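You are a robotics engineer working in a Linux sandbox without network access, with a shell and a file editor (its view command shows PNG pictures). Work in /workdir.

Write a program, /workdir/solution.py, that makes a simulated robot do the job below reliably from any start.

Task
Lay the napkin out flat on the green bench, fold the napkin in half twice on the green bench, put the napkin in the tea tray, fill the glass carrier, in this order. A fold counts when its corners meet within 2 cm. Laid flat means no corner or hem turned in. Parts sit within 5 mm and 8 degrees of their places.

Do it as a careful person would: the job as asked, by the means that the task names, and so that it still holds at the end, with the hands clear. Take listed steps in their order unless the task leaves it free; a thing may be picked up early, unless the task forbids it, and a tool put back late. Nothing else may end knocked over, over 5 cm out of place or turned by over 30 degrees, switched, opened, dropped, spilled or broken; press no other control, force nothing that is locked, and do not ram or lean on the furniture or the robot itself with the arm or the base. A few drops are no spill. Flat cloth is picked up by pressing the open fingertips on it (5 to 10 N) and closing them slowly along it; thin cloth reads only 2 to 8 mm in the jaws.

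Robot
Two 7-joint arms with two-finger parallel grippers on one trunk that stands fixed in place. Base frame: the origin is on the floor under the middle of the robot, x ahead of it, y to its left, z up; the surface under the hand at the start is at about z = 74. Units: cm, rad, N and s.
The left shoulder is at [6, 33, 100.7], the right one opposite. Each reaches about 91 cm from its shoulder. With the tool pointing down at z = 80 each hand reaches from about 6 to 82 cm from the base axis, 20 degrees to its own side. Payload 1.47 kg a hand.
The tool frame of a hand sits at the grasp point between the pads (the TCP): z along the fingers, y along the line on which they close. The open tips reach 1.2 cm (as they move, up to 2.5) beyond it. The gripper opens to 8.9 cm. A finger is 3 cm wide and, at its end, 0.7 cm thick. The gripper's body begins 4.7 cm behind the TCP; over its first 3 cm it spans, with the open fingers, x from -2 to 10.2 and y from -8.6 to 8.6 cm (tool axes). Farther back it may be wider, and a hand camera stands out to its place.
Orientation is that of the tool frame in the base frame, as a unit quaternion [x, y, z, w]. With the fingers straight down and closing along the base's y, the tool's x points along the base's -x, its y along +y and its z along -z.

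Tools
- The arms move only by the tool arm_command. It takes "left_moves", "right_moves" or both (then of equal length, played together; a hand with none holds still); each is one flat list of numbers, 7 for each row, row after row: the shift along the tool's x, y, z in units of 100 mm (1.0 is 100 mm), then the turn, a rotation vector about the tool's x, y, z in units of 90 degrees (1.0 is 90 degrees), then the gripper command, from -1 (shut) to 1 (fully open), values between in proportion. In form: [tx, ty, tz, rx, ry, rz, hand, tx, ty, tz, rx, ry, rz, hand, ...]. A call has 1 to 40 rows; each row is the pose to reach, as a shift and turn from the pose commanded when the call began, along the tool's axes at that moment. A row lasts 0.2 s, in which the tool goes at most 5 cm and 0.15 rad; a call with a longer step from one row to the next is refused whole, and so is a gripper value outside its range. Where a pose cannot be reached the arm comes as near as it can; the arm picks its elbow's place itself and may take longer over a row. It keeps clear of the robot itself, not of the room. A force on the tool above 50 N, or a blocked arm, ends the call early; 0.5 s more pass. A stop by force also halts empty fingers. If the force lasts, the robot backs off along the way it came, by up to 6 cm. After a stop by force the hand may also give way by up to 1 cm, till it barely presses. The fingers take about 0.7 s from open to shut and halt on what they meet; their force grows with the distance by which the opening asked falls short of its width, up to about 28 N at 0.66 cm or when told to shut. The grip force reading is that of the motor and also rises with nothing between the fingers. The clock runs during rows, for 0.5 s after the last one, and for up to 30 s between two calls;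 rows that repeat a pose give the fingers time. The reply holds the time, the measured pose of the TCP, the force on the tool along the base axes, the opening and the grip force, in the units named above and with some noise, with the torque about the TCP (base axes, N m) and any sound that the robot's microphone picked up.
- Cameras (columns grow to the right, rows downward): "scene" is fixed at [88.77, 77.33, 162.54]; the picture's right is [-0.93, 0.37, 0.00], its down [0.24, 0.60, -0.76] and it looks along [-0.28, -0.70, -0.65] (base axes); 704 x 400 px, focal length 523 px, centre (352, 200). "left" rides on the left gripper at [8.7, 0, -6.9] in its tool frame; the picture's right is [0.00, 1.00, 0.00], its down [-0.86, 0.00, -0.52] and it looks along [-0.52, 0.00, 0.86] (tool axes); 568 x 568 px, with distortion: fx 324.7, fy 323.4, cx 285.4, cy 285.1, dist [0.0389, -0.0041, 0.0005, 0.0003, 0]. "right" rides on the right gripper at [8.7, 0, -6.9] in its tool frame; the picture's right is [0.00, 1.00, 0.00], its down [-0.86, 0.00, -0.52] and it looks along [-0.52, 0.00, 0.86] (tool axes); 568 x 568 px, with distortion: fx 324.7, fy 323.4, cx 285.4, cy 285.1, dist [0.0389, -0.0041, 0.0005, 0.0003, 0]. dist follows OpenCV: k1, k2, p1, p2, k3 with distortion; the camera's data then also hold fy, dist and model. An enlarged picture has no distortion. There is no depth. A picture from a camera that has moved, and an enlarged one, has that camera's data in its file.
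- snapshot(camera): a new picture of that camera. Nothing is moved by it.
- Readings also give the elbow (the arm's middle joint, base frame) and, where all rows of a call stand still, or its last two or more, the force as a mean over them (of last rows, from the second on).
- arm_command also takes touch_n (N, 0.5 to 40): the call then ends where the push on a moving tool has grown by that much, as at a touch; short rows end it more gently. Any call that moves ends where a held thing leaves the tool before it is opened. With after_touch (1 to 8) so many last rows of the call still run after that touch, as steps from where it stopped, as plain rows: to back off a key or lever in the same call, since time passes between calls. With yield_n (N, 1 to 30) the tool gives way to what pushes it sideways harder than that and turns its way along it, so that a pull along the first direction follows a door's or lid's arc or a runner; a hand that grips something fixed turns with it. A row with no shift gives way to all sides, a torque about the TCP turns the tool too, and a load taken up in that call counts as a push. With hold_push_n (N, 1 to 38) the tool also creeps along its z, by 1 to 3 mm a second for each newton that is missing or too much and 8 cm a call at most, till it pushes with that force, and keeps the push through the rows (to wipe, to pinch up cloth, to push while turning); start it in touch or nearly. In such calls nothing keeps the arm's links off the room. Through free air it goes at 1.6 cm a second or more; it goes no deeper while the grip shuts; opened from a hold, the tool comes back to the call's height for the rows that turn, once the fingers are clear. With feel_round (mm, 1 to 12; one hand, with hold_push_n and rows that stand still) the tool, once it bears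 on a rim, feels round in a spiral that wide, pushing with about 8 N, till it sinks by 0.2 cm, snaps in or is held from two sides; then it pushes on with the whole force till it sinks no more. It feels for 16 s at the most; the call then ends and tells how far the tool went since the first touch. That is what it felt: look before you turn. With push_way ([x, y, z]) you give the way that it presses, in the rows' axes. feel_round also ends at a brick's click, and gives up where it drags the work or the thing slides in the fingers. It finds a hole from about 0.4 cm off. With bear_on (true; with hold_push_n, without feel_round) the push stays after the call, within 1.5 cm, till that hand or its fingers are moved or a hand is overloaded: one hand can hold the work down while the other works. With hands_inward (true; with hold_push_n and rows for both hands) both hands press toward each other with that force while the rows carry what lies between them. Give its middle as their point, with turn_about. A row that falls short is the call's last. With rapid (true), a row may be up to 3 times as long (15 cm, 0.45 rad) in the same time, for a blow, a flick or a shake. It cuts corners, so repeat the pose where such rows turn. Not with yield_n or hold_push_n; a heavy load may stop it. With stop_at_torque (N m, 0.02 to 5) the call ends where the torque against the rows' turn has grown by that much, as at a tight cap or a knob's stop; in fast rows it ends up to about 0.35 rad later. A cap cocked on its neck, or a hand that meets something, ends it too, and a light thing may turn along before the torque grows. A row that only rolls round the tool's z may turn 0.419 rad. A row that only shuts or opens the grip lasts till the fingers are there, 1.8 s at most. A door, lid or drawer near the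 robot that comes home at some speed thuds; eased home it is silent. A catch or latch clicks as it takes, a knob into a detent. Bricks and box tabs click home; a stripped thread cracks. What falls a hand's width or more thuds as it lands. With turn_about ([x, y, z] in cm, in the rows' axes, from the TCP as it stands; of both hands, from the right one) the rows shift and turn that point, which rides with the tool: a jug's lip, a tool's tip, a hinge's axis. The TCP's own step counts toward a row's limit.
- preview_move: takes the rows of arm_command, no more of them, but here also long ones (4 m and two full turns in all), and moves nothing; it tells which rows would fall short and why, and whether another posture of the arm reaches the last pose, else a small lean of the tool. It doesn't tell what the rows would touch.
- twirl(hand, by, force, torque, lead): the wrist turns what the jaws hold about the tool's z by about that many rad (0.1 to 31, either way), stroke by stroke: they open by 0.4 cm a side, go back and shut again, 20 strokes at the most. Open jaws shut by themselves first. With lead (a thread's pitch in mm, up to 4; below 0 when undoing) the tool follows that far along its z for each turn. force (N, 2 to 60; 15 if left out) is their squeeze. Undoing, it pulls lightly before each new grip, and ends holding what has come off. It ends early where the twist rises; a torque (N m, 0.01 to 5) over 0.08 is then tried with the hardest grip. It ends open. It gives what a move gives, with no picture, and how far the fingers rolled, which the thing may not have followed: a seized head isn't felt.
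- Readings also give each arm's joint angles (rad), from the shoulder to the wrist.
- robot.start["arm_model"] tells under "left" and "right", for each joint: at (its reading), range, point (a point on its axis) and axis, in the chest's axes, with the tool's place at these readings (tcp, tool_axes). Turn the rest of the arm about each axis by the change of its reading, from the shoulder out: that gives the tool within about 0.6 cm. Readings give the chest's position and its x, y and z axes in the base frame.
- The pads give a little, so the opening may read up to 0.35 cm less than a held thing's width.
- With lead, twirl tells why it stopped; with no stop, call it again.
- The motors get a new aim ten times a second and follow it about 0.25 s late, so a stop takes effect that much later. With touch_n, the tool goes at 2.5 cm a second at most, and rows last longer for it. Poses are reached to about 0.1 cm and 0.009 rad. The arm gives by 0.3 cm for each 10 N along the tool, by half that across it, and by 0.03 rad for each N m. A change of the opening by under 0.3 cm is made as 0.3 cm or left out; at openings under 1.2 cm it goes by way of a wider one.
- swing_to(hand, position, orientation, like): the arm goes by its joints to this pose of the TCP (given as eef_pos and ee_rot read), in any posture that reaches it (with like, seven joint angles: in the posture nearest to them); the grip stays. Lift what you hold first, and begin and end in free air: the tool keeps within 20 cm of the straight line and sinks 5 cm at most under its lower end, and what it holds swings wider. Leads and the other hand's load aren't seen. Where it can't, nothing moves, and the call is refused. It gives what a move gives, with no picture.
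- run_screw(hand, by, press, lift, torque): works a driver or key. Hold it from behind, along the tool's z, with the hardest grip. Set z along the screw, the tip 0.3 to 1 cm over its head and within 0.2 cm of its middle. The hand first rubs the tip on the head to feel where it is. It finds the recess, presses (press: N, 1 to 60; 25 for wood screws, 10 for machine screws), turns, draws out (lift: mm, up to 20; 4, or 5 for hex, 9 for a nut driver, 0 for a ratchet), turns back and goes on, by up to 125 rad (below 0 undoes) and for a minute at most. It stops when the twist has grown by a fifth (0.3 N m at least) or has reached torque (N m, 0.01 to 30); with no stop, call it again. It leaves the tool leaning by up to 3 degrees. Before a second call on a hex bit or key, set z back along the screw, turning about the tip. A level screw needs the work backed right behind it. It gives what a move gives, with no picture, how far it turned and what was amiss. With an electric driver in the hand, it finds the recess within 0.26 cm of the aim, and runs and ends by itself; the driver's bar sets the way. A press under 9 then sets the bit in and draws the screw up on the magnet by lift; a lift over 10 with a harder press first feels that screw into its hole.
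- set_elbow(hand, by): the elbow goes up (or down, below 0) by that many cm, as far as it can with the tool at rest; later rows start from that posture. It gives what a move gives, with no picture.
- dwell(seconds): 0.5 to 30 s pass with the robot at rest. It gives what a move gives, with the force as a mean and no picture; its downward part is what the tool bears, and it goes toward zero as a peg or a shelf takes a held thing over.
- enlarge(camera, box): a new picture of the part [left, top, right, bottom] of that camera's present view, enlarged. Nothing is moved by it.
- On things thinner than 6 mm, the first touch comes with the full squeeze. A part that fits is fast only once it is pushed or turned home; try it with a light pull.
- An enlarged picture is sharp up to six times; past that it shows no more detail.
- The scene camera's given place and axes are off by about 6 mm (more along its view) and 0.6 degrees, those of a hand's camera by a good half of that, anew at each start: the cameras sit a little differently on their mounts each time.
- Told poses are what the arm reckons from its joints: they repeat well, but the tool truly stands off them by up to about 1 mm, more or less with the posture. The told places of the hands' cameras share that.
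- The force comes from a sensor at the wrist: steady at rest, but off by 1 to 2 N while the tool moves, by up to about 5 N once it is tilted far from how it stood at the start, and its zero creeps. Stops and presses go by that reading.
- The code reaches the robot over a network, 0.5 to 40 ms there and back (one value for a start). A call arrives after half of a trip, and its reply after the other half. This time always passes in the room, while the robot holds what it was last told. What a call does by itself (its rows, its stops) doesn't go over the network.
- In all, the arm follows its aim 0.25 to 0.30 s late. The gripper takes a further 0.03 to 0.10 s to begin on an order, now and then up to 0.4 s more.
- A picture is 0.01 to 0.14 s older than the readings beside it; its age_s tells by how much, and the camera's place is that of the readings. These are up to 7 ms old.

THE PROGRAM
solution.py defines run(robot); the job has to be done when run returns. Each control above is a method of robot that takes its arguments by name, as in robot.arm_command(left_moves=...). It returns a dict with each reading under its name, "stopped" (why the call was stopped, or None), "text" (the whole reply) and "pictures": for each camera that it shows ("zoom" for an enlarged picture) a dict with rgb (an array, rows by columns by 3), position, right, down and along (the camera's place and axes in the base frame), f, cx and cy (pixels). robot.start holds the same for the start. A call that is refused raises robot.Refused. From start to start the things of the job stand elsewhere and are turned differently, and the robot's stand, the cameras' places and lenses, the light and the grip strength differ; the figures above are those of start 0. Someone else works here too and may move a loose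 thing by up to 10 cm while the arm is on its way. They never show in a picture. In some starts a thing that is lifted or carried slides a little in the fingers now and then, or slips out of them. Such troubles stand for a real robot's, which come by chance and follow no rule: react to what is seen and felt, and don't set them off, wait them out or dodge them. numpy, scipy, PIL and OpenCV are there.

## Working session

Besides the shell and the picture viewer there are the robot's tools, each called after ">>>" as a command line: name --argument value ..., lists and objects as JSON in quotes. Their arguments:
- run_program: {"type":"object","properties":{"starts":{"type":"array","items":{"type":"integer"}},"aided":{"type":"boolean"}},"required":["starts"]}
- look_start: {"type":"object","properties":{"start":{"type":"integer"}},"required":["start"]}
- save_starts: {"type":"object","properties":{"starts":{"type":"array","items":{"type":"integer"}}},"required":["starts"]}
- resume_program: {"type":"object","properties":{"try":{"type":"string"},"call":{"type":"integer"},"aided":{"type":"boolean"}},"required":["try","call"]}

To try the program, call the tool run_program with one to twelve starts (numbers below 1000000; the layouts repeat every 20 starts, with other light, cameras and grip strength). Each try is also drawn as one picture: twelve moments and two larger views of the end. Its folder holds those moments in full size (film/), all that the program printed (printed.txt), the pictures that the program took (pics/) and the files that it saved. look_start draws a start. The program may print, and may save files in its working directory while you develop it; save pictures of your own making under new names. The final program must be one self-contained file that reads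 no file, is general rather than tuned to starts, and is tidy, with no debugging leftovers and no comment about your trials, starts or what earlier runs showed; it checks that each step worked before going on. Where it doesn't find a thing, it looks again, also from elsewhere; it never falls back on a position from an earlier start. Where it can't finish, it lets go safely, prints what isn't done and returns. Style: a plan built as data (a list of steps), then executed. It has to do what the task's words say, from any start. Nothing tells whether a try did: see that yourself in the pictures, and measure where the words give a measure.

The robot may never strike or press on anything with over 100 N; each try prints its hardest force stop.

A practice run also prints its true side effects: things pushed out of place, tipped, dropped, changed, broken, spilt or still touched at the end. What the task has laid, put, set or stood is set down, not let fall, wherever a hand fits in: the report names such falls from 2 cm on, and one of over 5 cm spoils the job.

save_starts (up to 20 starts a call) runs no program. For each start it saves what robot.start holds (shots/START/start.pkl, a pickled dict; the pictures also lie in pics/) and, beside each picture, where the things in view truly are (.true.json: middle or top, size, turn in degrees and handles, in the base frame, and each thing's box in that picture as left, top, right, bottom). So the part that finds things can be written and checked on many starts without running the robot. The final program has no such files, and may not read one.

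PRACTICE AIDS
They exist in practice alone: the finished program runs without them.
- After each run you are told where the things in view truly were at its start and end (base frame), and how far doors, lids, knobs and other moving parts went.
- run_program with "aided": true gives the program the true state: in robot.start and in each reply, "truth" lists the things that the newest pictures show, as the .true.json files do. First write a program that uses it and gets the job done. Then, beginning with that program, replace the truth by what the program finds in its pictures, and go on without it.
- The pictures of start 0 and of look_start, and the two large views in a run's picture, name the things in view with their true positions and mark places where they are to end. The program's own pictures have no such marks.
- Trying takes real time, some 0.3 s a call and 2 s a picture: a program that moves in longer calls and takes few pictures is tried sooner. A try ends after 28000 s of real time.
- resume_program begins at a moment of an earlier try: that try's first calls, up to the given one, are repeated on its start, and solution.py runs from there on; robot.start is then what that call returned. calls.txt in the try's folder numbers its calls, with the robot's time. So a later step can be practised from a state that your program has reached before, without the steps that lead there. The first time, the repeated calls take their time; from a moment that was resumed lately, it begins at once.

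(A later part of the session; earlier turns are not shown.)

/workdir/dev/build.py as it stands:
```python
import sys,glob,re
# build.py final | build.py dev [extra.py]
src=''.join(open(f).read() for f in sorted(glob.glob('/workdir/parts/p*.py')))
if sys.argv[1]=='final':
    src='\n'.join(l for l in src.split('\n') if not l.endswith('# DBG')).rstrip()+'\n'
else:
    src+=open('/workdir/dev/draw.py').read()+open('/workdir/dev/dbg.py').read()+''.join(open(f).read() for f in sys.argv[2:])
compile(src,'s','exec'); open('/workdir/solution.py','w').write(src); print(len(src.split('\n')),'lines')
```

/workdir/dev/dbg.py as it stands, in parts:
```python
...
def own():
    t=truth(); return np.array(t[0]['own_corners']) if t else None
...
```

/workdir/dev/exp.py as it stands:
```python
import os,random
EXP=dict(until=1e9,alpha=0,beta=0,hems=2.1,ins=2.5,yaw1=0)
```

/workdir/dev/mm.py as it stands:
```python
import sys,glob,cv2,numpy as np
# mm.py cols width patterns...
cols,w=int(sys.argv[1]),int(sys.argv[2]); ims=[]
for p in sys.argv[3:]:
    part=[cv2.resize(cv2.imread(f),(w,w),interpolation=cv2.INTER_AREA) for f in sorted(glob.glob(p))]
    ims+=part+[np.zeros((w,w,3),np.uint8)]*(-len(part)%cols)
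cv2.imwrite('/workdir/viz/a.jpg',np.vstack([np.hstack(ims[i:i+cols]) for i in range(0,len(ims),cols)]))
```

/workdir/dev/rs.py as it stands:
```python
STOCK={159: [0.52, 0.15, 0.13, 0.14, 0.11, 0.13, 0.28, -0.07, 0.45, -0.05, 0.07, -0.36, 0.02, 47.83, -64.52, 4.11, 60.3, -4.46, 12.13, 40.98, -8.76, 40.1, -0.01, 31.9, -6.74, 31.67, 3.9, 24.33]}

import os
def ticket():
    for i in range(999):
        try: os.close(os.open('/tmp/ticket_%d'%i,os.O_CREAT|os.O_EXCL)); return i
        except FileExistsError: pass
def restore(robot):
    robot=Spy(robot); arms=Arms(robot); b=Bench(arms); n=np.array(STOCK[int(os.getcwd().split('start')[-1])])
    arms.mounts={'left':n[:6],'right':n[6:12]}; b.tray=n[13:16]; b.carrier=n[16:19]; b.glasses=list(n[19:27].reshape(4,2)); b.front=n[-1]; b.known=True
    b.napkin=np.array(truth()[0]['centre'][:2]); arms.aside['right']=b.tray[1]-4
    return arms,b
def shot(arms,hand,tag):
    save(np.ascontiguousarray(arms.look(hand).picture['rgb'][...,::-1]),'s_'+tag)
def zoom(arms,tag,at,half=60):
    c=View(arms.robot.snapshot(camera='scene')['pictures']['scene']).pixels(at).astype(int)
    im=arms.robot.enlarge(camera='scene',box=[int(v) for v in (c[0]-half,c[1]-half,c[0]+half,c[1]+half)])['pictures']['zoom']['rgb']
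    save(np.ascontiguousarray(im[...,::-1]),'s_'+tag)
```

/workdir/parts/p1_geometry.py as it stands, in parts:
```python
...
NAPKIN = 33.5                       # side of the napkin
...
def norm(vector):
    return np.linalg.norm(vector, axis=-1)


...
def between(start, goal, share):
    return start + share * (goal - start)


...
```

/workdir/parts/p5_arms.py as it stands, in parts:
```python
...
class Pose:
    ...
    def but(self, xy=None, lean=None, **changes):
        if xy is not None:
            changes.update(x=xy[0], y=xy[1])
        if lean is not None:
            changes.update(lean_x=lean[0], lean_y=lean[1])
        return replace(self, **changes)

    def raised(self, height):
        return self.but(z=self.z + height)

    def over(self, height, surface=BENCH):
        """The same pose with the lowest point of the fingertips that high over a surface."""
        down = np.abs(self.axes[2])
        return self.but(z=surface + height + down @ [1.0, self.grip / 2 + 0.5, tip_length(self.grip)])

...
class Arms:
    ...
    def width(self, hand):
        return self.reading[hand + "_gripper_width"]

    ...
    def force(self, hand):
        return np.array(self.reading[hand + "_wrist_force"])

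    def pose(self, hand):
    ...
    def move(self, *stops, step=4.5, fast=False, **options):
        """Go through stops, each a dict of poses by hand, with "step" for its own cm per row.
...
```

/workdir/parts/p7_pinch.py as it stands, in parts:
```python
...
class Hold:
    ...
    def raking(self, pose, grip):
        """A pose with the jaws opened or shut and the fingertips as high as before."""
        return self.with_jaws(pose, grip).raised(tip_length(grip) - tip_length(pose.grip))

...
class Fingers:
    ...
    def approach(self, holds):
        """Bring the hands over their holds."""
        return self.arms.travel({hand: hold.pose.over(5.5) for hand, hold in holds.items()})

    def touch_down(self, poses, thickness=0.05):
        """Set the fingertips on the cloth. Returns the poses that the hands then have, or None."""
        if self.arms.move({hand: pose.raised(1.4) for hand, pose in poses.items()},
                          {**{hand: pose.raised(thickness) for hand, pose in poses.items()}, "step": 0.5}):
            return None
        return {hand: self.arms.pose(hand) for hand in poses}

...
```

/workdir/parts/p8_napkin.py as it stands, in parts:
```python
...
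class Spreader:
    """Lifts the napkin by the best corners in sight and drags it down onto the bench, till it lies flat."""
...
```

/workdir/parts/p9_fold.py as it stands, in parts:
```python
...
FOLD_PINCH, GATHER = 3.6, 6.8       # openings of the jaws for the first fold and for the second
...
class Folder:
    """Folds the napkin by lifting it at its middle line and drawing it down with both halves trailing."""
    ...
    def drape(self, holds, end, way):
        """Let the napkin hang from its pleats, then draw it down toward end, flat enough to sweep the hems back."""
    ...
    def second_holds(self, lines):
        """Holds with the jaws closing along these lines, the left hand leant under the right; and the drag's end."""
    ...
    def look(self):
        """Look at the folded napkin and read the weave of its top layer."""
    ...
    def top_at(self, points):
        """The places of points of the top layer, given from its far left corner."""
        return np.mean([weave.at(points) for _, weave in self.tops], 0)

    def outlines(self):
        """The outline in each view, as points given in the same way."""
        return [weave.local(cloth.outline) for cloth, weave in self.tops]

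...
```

```bash
cd /workdir && for s in 164 167 168 169 173 178 165 170 172 175; do echo "== $s"; grep -n " holds \| lifted \| ironed \| aim \| stroke \|FLAT" runs/083_start$s/log.txt | awk '{print} /FLAT/{exit}' | cut -c1-210 | tail -14; done | head -150
```

```text
== 164
27:141 holds 31.03 None any {right: ([37.16, -30.52], 0.9, (0, 1), [64., 0., 0.], 154)} None
28:144 aim right [0.47 0.74] [0.91]
29:150 lifted [0.2]
33:161 holds 9.88 180.0 hem {left: ([44.64, -17.65], 0.92, (1, 1), [181., -0., -0.], 91), right: ([31.05, -35.64], 0.9, (0, 1), [74., 0., 0.], 164)} {left: 180.0, right: 91.05}
34:167 aim left [0.29 -0.11] [0.98]
35:173 lifted [0.17]
39:187 ironed [(76.57, [-0.6, -0.8, 3.3]), (76.55, [1.8, 0.5, 4.7])]
44:194 stroke {left: ([1.76, 0.33], [150., 6.06, -3.5]), right: ([2.58, -0.36], [150., -0., 0.])}
46:207 stroke {left: ([-0.11, 1.18], [150., -0., 0.]), right: ([-1.29, -1.26], [150., -0., 0.])}
57:222 FLAT 0 [[32.6, -8.0, 74.1], [31.2, -41.7, 74.1], [64.7, -43.2, 74.1], [66.5, -9.9, 74.3]]
== 167
19:87 holds 30.61 None any {right: ([32.31, -35.45], 0.92, (0, 1), [65., 0., 0.], 155)} None
20:92 aim right [0.29 0.36] [0.91]
21:97 lifted [0.2]
27:107 holds 6.38 180.0 hem {left: ([45.98, -9.57], 0.92, (1, 1), [159., -0., 0.], 69), right: ([31.18, -36.83], 0.92, (0, 1), [75., -0., 0.], 165)} {left: 180.0, right: 93.03}
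28:112 aim left [0.07 -0.03] [0.99]
29:116 lifted [0.0]
32:120 holds 13.22 180.0 hem {left: ([46.11, -10.18], 0.89, (1, 1), [143., -0., 0.], 53), right: ([31.18, -36.81], 0.92, (0, 1), [74., -0., 0.], 164)} {left: 180.0, right: 93.03}
33:124 aim left [0.09 -0.11] [0.93]
34:129 lifted [0.2]
38:142 ironed [(76.57, [0., -1.4, 4.]), (76.55, [1., 0.7, 2.6])]
45:151 stroke {left: ([3.43, 0.38], [150., 6.06, -3.5]), right: ([2.74, -0.21], [150., -0., 0.])}
47:161 stroke {left: ([-1.42, 0.78], [150., -0., 0.]), right: ([-1.15, -0.98], [150., -0., 0.])}
58:175 FLAT 0 [[31.2, -8.9, 74.1], [32.0, -42.2, 74.1], [65.1, -41.8, 74.1], [64.8, -8.4, 74.2]]
== 168
23:114 holds 30.49 None any {right: ([32.3, -25.39], 0.95, (0, 1), [65., 0., 0.], 155)} None
24:119 aim right [0.37 0.38] [0.93]
25:123 lifted [0.21]
29:133 holds 8.93 180.0 hem {left: ([43.41, -9.15], 0.91, (1, 1), [178., -0., 0.], 88), right: ([31.21, -29.19], 0.95, (0, 1), [75., 0., 0.], 165)} {left: 180.0, right: 93.14}
30:138 aim left [0.07 0.01] [0.98]
31:143 lifted [0.21]
35:158 ironed [(76.57, [-0.2, -1.8, 3.3]), (76.52, [0.8, 1.1, 2.3])]
40:164 stroke {left: ([3.15, -0.01], [150., -0., 0.]), right: ([2.19, -0.08], [150., -0., 0.])}
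42:174 stroke {left: ([-1.26, 0.67], [150., -0., 0.]), right: ([-0.34, -0.65], [150., -0., 0.])}
51:188 stroke {left: ([0.7, 0.68], [150., -0., 0.]), right: ([-0.7, -0.68], [150., -0., 0.])}
62:204 FLAT 0 [[32.2, 0.0, 74.1], [31.7, -33.9, 74.1], [65.2, -34.2, 74.1], [65.8, -0.2, 74.1]]
== 169
25:135 holds 30.74 None any {right: ([32.22, -30.47], 0.91, (0, 1), [66., 0., 0.], 156)} None
26:140 aim right [0.3 0.83] [0.93]
27:144 lifted [0.24]
31:154 holds 6.25 180.0 hem {left: ([52.83, -9.58], 0.94, (1, 1), [138., -0., 0.], 48), right: ([30.98, -34.67], 0.91, (0, 1), [74., -0., -0.], 164)} {left: 180.0, right: 92.80}
32:158 aim left [0.12 -0.18] [0.99]
33:162 lifted [0.2]
37:176 ironed [(76.5, [0., -2.5, 2.8]), (76.57, [0.5, 1.7, 2.8])]
42:184 stroke {left: ([-0.03, 2.24], [150., -0., 0.])}
44:196 stroke {left: ([-0.03, 2.24], [150., -0., 0.])}
50:211 stroke {left: ([2.5, 0.31], [150., -0., 0.]), right: ([2.75, 0.31], [150., -0., 0.])}
52:221 stroke {left: ([0.35, 0.29], [150., -0., 0.]), right: ([-1.14, -0.91], [150., -0., 0.])}
61:235 stroke {left: ([0.54, 0.55], [150., -0., 0.]), right: ([-0.55, -0.54], [150., -0., 0.])}
72:252 FLAT 0 [[32.5, -4.5, 74.1], [32.7, -38.2, 74.1], [66.0, -38.0, 74.1], [66.2, -4.1, 74.1]]
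== 173
19:121 holds 30.48 None any {right: ([32.52, -20.18], 0.94, (0, 1), [65., 0., 0.], 155)} None
22:126 aim right [0.06 0.3] [0.94]
23:132 lifted [0.16]
27:140 holds 5.85 178.0 hem {left: ([46.23, 4.4], 0.93, (1, 1), [158., -0., 0.], 68), right: ([30.72, -23.], 0.94, (0, 1), [72., 0., 0.], 162)} {left: 178.0, right: 90.40}
28:144 aim left [0.08 -0.13] [0.99]
29:148 lifted [0.16]
33:162 ironed [(76.52, [-0.2, -1.6, 3.8]), (76.54, [0.9, 0.2, 2.5])]
38:169 stroke {left: ([2.29, 0.29], [150., -0., 0.]), right: ([2.36, -0.61], [150., -0., 0.])}
40:178 stroke {left: ([-0.34, 0.63], [150., -0., 0.]), right: ([-0.65, -0.58], [150., -0., 0.])}
51:194 stroke {left: ([0.61, 0.52], [150., -0., 0.]), right: ([-0.61, -0.52], [150., -0., 0.])}
62:209 FLAT 0 [[33.7, 4.9, 74.1], [31.1, -28.3, 74.1], [64.3, -30.7, 74.3], [67.3, 3.0, 74.1]]
== 178
19:104 holds 30.55 None any {right: ([42.38, -20.61], 0.93, (0, 1), [65., 0., 0.], 155)} None
20:109 aim right [0.81 0.63] [0.93]
21:113 lifted [0.21]
25:122 holds 7.33 180.0 hem {left: ([50.77, -4.4], 0.92, (1, 1), [152., -0., 0.], 62), right: ([31.65, -26.19], 0.93, (0, 1), [74., 0., 0.], 164)} {left: 179.99, right: 91.13}
26:127 aim left [-0.11 0.02] [0.99]
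27:132 lifted [0.21]
31:146 ironed [(76.6, [-0.3, -1., 3.9]), (76.52, [1., 0., 3.7])]
36:153 stroke {left: ([1.8, 0.17], [150., -0., 0.]), right: ([2.25, -0.43], [150., -0., 0.])}
38:162 stroke {left: ([-0.6, 1.2], [150., -0., 0.]), right: ([-0.41, -0.91], [150., -0., 0.])}
49:177 FLAT 0 [[32.1, 1.0, 74.2], [32.2, -32.7, 74.1], [65.7, -32.7, 74.1], [65.9, 0.7, 74.6]]
== 165
39:144 lifted [0.0, 0.0]
56:178 holds 8.64 180.0 hem {left: ([28.76, -4.67], 0.83, (1, 1), [183., -0., -0.], 93), right: ([28.15, -38.03], 0.6, (0, 1), [177., -7., 0.], 267)} {left: 179.99, right: 180.00}
57:186 aim left [0.83 0.51] [0.91]
58:186 aim right [0.34 0.77] []
59:191 lifted [0.22, 0.18]
63:205 ironed [(76.56, [-0.2, -3.4, 3.4]), (76.54, [0.4, 1.5, 2.6])]
78:244 holds 2.27 0.0 hem {left: ([62.59, -1.59], 0.86, (1, 0), [185., -0., -0.], 95), right: ([62.04, -35.46], 0.93, (0, 0), [178., -0., 0.], 268)} {left: 179.99, right: 180.0}
79:249 aim left [-0.78 -0.27] [0.92]
80:249 aim right [0.03 0.04] [0.96]
81:254 lifted [0.18, 0.15]
85:266 ironed [(76.56, [0.1, -2.5, 2.8]), (76.53, [0.7, 1.9, 3.5])]
90:276 stroke {left: ([-2.29, 0.39], [150., -0., 0.]), right: ([-1.63, -0.32], [150., -0., 0.])}
92:284 stroke {left: ([0.91, 0.52], [150., -0., 0.]), right: ([0.11, -0.51], [150., -0., 0.])}
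103:302 FLAT 0 [[33.3, 2.1, 74.1], [31.7, -31.1, 74.1], [65.5, -32.4, 74.2], [66.3, 1.1, 74.1]]
== 170
56:218 holds 6.43 0.0 hem {left: ([32.58, 3.5], 0.87, (1, 0), [275., 0., -0.], 185), right: ([65., 3.56], 0.94, (0, 0), [263., -0., -0.], 353)} {left: 180.00, right: 180.00}
57:225 aim left [-0.04 0.05] []
58:225 aim right [-0.22 0.22] [0.88]
59:230 lifted [0.0, 0.2]
60:234 ironed [(76.55, [0.2, 0.7, 2.4])]
66:244 holds 13.01 0.0 hem {left: ([32.62, 4.43], 0.71, (1, 0), [276., 0., -0.], 186), right: ([65.03, 3.6], 0.97, (0, 0), [261., -0., -0.], 351)} {left: 179.99, right: 180.0}
67:248 aim left [0.63 -0.52] []
68:248 aim right [-0.21 0.39] [0.93]
69:254 lifted [0.16, 0.23]
73:267 ironed [(76.62, [0.1, -2.2, 2.8]), (76.52, [0.2, 2.1, 2.6])]
83:290 stroke {left: ([-1.09, -0.14], [150., -0., 0.]), right: ([-1.35, -0.18], [150., -0., 0.])}
85:298 stroke {left: ([0.91, 0.65], [150., -0., 0.]), right: ([0.03, -0.2], [150., -0., 0.])}
94:314 stroke {left: ([0.67, 0.55], [150., -0., 0.]), right: ([-0.67, -0.54], [150., -0., 0.])}
105:329 FLAT 0 [[34.6, 6.8, 74.1], [31.4, -26.8, 74.1], [65.0, -29.9, 74.1], [68.1, 3.7, 74.1]]
== 172
25:130 lifted [0.2]
29:139 holds 8.39 0.0 hem {left: ([63.17, -19.04], 0.93, (0, 0), [117., 6., -12.], 27), right: ([31.21, -25.04], 0.91, (0, 1), [75., -0., 1.], 165)} {left: 180.0, right: 180.0}
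30:142 aim left [0.05 0.07] [0.94]
31:147 lifted [0.23]
35:160 ironed [(76.53, [0.1, -2.8, 3.5]), (76.54, [0.8, 2.9, 3.2])]
42:168 holds 3.74 0.0 hem {left: ([32.79, 2.02], 0.92, (1, 0), [276., 0., -0.], 186), right: ([66.98, 3.57], 0.96, (0, 0), [273., 0., -0.], 3)} {left: 180.0, right: 180.0}
43:173 aim left [0.08 -0.09] [0.96]
44:173 aim right [-0.19 -0.59] [0.94]
45:179 lifted [0.16, 0.16]
49:192 ironed [(76.64, [0.3, -1.8, 2.6]), (76.59, [0.7, 2., 3.2])]
59:215 stroke {left: ([-2.9, -0.44], [150., -0., 0.]), right: ([-3.27, -0.35], [150., -0., 0.])}
61:224 stroke {left: ([1.34, 0.41], [150., -0., 0.]), right: ([-0.29, 0.58], [150., -0., 0.])}
70:240 stroke {left: ([0.8, 0.67], [150., -0., 0.]), right: ([-0.8, -0.68], [150., -0., 0.])}
81:256 FLAT 0 [[34.4, 5.8, 74.1], [31.6, -27.8, 74.1], [65.2, -30.4, 74.1], [67.9, 3.1, 74.1]]
== 175
19:95 holds 30.55 None any {right: ([37.53, -20.66], 0.93, (0, 1), [65., 0., 0.], 155)} None
20:100 aim right [0.29 0.63] [0.92]
21:105 lifted [0.21]
25:114 holds 11.70 -2.0 hem {left: ([72.92, -6.02], 0.91, (1, 0), [163., 20., -6.], 73), right: ([57.78, -27.03], 0.94, (0, 0), [151., -0., 0.], 241)} {left: 177.99, right: 178.0}
26:120 ironed [(76.55, [0.2, -1.2, 5.7])]
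29:125 holds 6.44 -2.0 hem {left: ([73.1, -6.38], 0.93, (1, 0), [160., 20., -7.], 70), right: ([57.61, -27.32], 0.94, (0, 0), [151., -0., 0.], 241)} {left: 178.0, right: 178.00}
30:131 aim left [-0.3 -0.1] [0.95]
31:131 aim right [-0.18 0.3] [0.94]
32:136 lifted [0.21, 0.21]
36:150 ironed [(76.52, [-0.1, -3., 3.7]), (76.53, [0.1, 1.8, 3.])]
41:158 stroke {left: ([-2.31, 0.04], [150., -0., 0.]), right: ([-1.88, 0.12], [150., -0., 0.])}
43:167 stroke {left: ([0.92, 0.39], [150., -0., 0.]), right: ([0.5, -0.46], [150., -0., 0.])}
54:183 FLAT 0 [[32.8, 4.4, 74.1], [31.3, -29.3, 74.1], [65.0, -30.3, 74.1], [66.1, 2.8, 74.1]]
```

```bash
cd /workdir && cat > dev/w10.py <<'E'
exec(open('/workdir/dev/w8.py').read().split("if __name__")[0])
for run in sorted(sum([glob.glob('/workdir/runs/'+s) for s in sys.argv[1:]],[])):
    M={}
    for l in open(run+'/moves.txt'):
        w=l.split(); M[int(w[0])]=re.findall(r' w([\d.]+)',l)
    L=open(run+'/log.txt').read().split('\n'); sides=None
    for i,l in enumerate(L):
        if ' sides ' in l: sides=re.findall(r'-?\d+\.\d+',l)[:2]
        if ' hung way -' in l or ' up call' in l:
            c=int(l.split('call')[1].split()[0]); res=next((m for m in L[i:] if m.split()[1:2] in(['fold2'],['tray']) and 'pairs' in m),'')
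            print(run[14:],l.split()[0],'fold2' if 'hung' in l else '   SHIFT',sides if 'hung' in l else '',[M.get(k) for k in range(c-4,c+3) if k in M],res.split('pairs')[-1])
E
python3 dev/w10.py '083*' | sed "s/'//g" | sort -k3,3 -s | cut -c1-220
```

```text
083_start164 350    SHIFT  [[8.88], [2.41], [1.72], [0.59], [0.56], [0.56], [0.59]]  [0.58 0.85 1.53]
083_start165 726    SHIFT  [[8.88], [2.48], [1.52], [0.44], [0.44], [0.44], [0.44]]  [0.71 0.73 2.67]
083_start167 316    SHIFT  [[8.87], [1.97], [1.48], [1.13], [1.13], [1.07], [1.07]]  [0.73 0.95 2.04]
083_start168 296    SHIFT  [[8.88], [1.81], [1.68], [1.01], [1.01], [1.01], [1.01]]  [0.91 1.26 10.86]
083_start168 324    SHIFT  [[8.88], [1.81], [1.68], [0.4], [0.4], [0.4], [0.4]]  [0.3 1.22 4.22]
083_start168 953    SHIFT  [[8.88], [1.81], [1.76], [0.61], [0.57], [0.57], [0.57]]  [2.22 2.23 5.01]
083_start169 346    SHIFT  [[8.89], [1.76], [1.65], [0.64], [0.44], [0.44], [0.44]]  [0.7 1.03 1.53]
083_start170 706    SHIFT  [[8.89], [1.72], [1.6], [1.21], [1.21], [1.21], [1.21]]  [1.31 1.62 10.72]
083_start170 739    SHIFT  [[8.93], [2.07], [1.79], [0.59], [0.51], [0.47], [0.51]]  [1.14 1.51 9.51]
083_start171 551    SHIFT  [[8.89], [1.85], [1.75], [1.15], [1.15], [1.15], [1.12]]  [2.18 2.35 3.94]
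083_start172 346    SHIFT  [[8.87], [1.8], [1.73], [0.65], [0.49], [0.49], [0.49]]  [0.86 1.65 2.44]
083_start172 375    SHIFT  [[8.87], [1.6], [1.57], [0.79], [0.76], [0.76], [0.76]]  [0.81 1.66 2.16]
083_start172 817    SHIFT  [[8.87], [1.8], [1.76], [0.59], [0.4], [0.4], [0.4]]  [0.75 2.3 4.]
083_start173 961    SHIFT  [[8.88], [2.03], [1.68], [0.72], [0.45], [0.45], [0.45]]  [2.87 3.49 7.88]
083_start175 779    SHIFT  [[8.88], [1.83], [1.68], [0.84], [0.84], [0.84], [0.84]]  [1.53 4.15 10.72]
083_start178 557    SHIFT  [[8.89], [1.89], [1.75], [0.45], [0.45], [0.45], [0.45]]  [1.71 2. 5.44]
083_start179 695    SHIFT  [[8.84], [1.87], [1.77], [1.12], [1.05], [1.05], [1.05]]  [0.61 2.06 10.23]
083_start179 725    SHIFT  [[8.87], [1.87], [1.8], [0.48], [0.48], [0.48], [0.48]]  [1.79 1.8 5.58]
083_start164 316 fold2 [-17.01, 0.0] [[1.82, 1.72], [1.72, 1.68], [0.23, 0.26], [0.23, 0.26], [0.26, 0.26], [3.07, 3.07]]  [0.65 0.85 1.67]
083_start165 357 fold2 [-16.90, 0.0] [[1.7, 1.81], [1.63, 1.78], [0.3, 0.33], [0.22, 0.33], [0.37, 0.33], [3.03, 3.03]]  [1.21 1.45 4.1]
083_start165 694 fold2 [-16.92, -0.01] [[1.85, 1.7], [1.78, 1.63], [0.3, 0.33], [0.3, 0.33], [0.37, 0.33], [3.0, 3.07]]  [0.79 0.85 2.14]
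083_start167 282 fold2 [-17.08, 0.0] [[1.8, 1.68], [1.77, 1.65], [0.23, 0.32], [0.23, 0.32], [0.29, 0.29], [2.84, 3.07]]  [0.45 0.63 2.15]
083_start168 263 fold2 [-16.93, 0.0] [[1.72, 1.68], [1.68, 1.6], [0.27, 0.27], [0.27, 0.27], [0.27, 0.27], [3.13, 3.04]]  [0.49 1.29 1.8]
083_start168 921 fold2 [-15.92, 0.0] [[1.85, 1.85], [1.81, 1.76], [0.32, 0.27], [0.32, 0.27], [0.36, 0.23], [3.13, 3.0]]  [1.4 1.96 4.58]
083_start169 308 fold2 [-17.01, 0.0] [[1.76, 1.43], [1.72, 1.41], [0.29, 0.33], [0.29, 0.33], [0.33, 0.35], [3.08, 3.08]]  [0.36 1.53 1.98]
083_start170 443 fold2 [-16.91, 0.0] [[1.68, 1.64], [1.6, 1.6], [0.27, 0.31], [0.27, 0.31], [0.27, 0.35], [3.12, 2.81]]  [1.16 1.28 5.42]
083_start170 674 fold2 [-17.29, 0.0] [[1.68, 1.79], [1.64, 1.72], [0.23, 0.23], [0.23, 0.23], [0.23, 0.23], [3.08, 2.85]]  [0.81 1.22 1.77]
083_start171 520 fold2 [-17.03, -0.16] [[1.68, 1.65], [1.65, 1.61], [0.28, 0.28], [0.28, 0.28], [0.28, 0.32], [2.87, 3.08]]  [1.55 1.84 3.03]
083_start172 313 fold2 [-16.92, -0.05] [[1.8, 1.8], [1.76, 1.73], [0.36, 0.29], [0.36, 0.29], [0.32, 0.29], [3.11, 2.84]]  [0.68 1.21 1.8]
083_start172 784 fold2 [-16.56, 0.0] [[1.76, 1.73], [1.76, 1.67], [0.29, 0.29], [0.29, 0.29], [0.29, 0.29], [2.95, 3.11]]  [0.6 2.03 3.91]
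083_start173 415 fold2 [-16.86, 0.0] [[1.73, 1.57], [1.68, 1.57], [0.29, 0.29], [0.29, 0.29], [0.29, 0.29], [2.96, 3.07]]  [1.02 1.21 5.03]
083_start173 929 fold2 [-15.67, 0.0] [[1.47, 1.79], [1.41, 1.76], [0.4, 0.32], [0.4, 0.32], [0.45, 0.32], [3.04, 3.07]]  [3. 3.2 7.08]
083_start175 400 fold2 [-16.86, -0.00] [[1.71, 1.77], [1.68, 1.68], [0.27, 0.27], [0.27, 0.27], [0.27, 0.27], [3.12, 3.0]]  [1.16 1.73 3.54]
083_start175 749 fold2 [-18.13, -0.03] [[1.77, 1.68], [1.71, 1.65], [0.27, 0.24], [0.27, 0.24], [0.27, 0.24], [3.0, 3.0]]  [0.33 5.24 9.42]
083_start178 265 fold2 [-16.95, 0.0] [[1.65, 1.68], [1.61, 1.61], [0.38, 0.28], [0.35, 0.28], [0.35, 0.28], [3.11, 2.83]]  [0.95 1.08 4.71]
083_start178 525 fold2 [-16.89, -0.10] [[1.85, 1.65], [1.78, 1.65], [0.28, 0.28], [0.28, 0.28], [0.28, 0.28], [3.15, 3.04]]  [1.68 1.76 4.64]
083_start179 659 fold2 [-16.65, 0.0] [[1.6, 1.6], [1.6, 1.56], [0.27, 0.27], [0.27, 0.27], [0.27, 0.27], [3.09, 3.09]]  [0.71 1.3 2.84]
```

```bash
cd /workdir && ls runs/083_start173/d*fold* runs/083_start178/d*fold* runs/083_start170/d*fold* runs/083_start168/d*{fold,tray}* runs/083_start169/d*{fold,tray}* runs/083_start164/d*{fold,tray}* | tr '\n' ' '; f(){ ls runs/083_start$1/d*$2.jpg | head -1; }; python3 dev/mm.py 5 380 $(f 173 fold1) $(f 170 fold1) $(f 178 fold1) $(f 168 fold1) $(f 169 fold1) $(f 173 fold2) $(f 170 fold2) $(f 178 fold2) $(f 168 fold2) $(f 169 fold2) $(f 168 tray) $(f 170 tray) $(f 172 tray) $(f 164 tray) $(f 169 tray)
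```

```text
runs/083_start164/d13_fold1.jpg runs/083_start164/d16_fold2.jpg runs/083_start164/d19_tray.jpg runs/083_start168/d12_fold1.jpg runs/083_start168/d15_fold2.jpg runs/083_start168/d18_tray.jpg runs/083_start168/d21_fold2.jpg runs/083_start168/d64_fold1.jpg runs/083_start168/d67_fold2.jpg runs/083_start168/d70_tray.jpg runs/083_start169/d13_fold1.jpg runs/083_start169/d16_fold2.jpg runs/083_start169/d19_tray.jpg runs/083_start170/d30_fold1.jpg runs/083_start170/d33_fold2.jpg runs/083_start170/d46_fold1.jpg runs/083_start170/d49_fold2.jpg runs/083_start170/d55_fold2.jpg runs/083_start173/d26_fold1.jpg runs/083_start173/d29_fold2.jpg runs/083_start173/d72_fold1.jpg runs/083_start173/d75_fold2.jpg runs/083_start178/d11_fold1.jpg runs/083_start178/d14_fold1.jpg runs/083_start178/d17_fold2.jpg runs/083_start178/d34_fold1.jpg runs/083_start178/d37_fold2.jpg 
```

View /workdir/viz/a.jpg

```text
read_image /workdir/viz/a.jpg failed: ret.returncode=1, ret.stderr=b'convert: the picture is 1900x5700 pixels; each side may be at most 4096\n'
```

```bash
cd /workdir && python3 dev/mkrs.py 083_start178 083_start168 083_start173 && cat > dev/x27.py <<'E'
BASE=dict(lead=0.1,hems=2.1,G=6.8,to=1.8,push=9,h=0.4,alpha=0,lift=3.5)
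VARS=eval(open('/workdir/dev/vars.txt').read())
def gather(fi,holds,V):
    arms=fi.arms; down=fi.touch_down({h:k.pose for h,k in holds.items()},0.25)
    arms.move(*({h:holds[h].raking(p,between(p.grip,V['to'],share)) for h,p in down.items()} for share in (0,0,0,0.15,0.3,0.45,0.6,0.8,1,1)),hold_push_n=V['push'])
    arms.move({h:arms.pose(h).raised(0.1+V['h']+0.03*arms.force(h)[2]) for h in holds})
    shut={h:arms.pose(h).but(grip=0.0).over(V['h']) for h in holds}
    arms.move(shut); W=[[arms.width(h) for h in holds]]
    for turn in (0,12,-12):
        jam=[h for h in holds if arms.width(h)>0.45]
        if jam:
            arms.move({h:shut[h].but(grip=1.9) for h in jam},{h:shut[h].but(grip=1.9,yaw=shut[h].yaw+turn) for h in jam},{h:shut[h].but(yaw=shut[h].yaw+turn) for h in jam},{h:shut[h] for h in jam}); W.append([arms.width(h) for h in holds])
    return W
def rel(o):
    E=own()[o]; return ' '.join('(%.1f %.1f %.1f)'%tuple(e) for e in (E-E[0])[1:])
def run(robot):
    k=ticket(); V={**BASE,**VARS[k]}
    arms,b=restore(robot); S=Spreader(arms,b); F=Folder(arms,b,S); b.glasses=[np.array([40.,30.])]; b.shows_stray=lambda v:False
    o=[3,0,1,2]; F.folds=1; F.ahead=0.0; F.margins=np.array([2.89,0.46]); F.look()
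    outline=np.vstack(F.outlines()); beside=outline[np.abs(outline[:,1]+NAPKIN/2)<4,0]
    fold,hems=np.median(beside[beside<-8]),min(0.0,np.median(beside[beside>-8]))
    lines={"left":(fold+2.4,V['lead']+0.2),"right":(hems-V['hems'],V['lead'])}
    lines={h:F.top_at([(a+np.tan(np.radians(V['alpha']))*s,l-NAPKIN/2+s) for s in (-3.4,0,3.4)]) for h,(a,l) in lines.items()}
    global GATHER; GATHER=V['G']
    holds,end=F.second_holds(lines); F.fingers.approach(holds); W=gather(F.fingers,holds,V)
    out=[]; global trace_gaps
    def trace_gaps(tag):
        out.append(rel(o))
    F.lay_over=lambda *a:None; F.look=lambda:None
    F.drape(holds,end,F.ahead-90); E=own()
    open('/workdir/dev/res.txt','a').write(f"{k} {VARS[k]} {W} hung {out[0]} landed {out[1]} gap {norm(E[:,None]-E).max():.2f}\n")
E
cat > dev/vars.txt <<'E'
[{},dict(lead=-0.15),dict(hems=1.6),dict(hems=2.7),dict(to=1.2),dict(G=7.6),dict(push=13),dict(alpha=2)]
E
rm -f /tmp/ticket_* dev/res.txt; python3 dev/build.py dev dev/exp.py dev/rs.py dev/x27.py
```

```text
2354 lines
```

>>> resume_program --try "083_start178" --call 112 --aided true

```text
start 178: the program ran to its end; ended at 256 s after 17 calls; force stops 0; side effects: napkin is still touched; picture: runs/084_start178/film.png
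truly, at the start (base frame, cm): napkin middle [52.0, -15.0, 76.1], its own corners [[53.4, -13.5, 74.1], [42.5, -20.2, 74.6], [46.4, -12.5, 75.2], [53.2, -17.6, 78.9]], 17% lying open; green bench top [69.8, -14.8, 74.0], turned -90.0 degrees; tea tray top [52.8, -47.9, 74.4], turned -101.0 degrees; glass carrier middle [62.5, 12.2, 80.7], turned -101.0 degrees; chai glass middle [38.7, 6.3, 78.0], turned -82.0 degrees; chai glass middle [39.3, 18.6, 78.0], turned -105.0 degrees; chai glass middle [46.6, 8.8, 78.0], turned -81.0 degrees; chai glass middle [50.1, 19.2, 78.0], turned -84.0 degrees; tea tray middle [52.8, -47.9, 75.1], turned -101.0 degrees
truly, at the end (base frame, cm): napkin middle [42.7, -15.7, 74.5], its own corners [[52.6, -7.5, 74.2], [48.7, -7.2, 74.1], [49.4, -8.2, 74.1], [51.8, -7.9, 74.6]], 26% lying open; green bench top [69.8, -14.8, 74.0], turned -90.0 degrees; tea tray top [52.8, -47.9, 74.4], turned -101.0 degrees; glass carrier middle [62.5, 12.2, 80.7], turned -101.0 degrees; chai glass middle [46.7, 30.3, 78.0], turned -83.0 degrees; chai glass middle [39.3, 18.6, 78.0], turned -105.0 degrees; chai glass middle [58.4, 28.8, 78.0], turned -82.0 degrees; chai glass middle [50.1, 19.2, 78.0], turned -84.0 degrees; tea tray middle [52.8, -47.9, 75.1], turned -101.0 degrees
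```

```bash
cd /workdir && cat dev/res.txt
```

```text
0 {} [[1.12, 0.35], [1.12, 0.35], [0.8, 0.35], [0.91, 0.35]] hung (1.5 -0.8 -0.4) (-1.7 -3.7 -1.2) (-1.4 -3.7 -0.7) landed (0.8 0.4 -0.4) (-3.1 0.7 -0.5) (-2.4 -0.3 -0.5) gap 3.91
```

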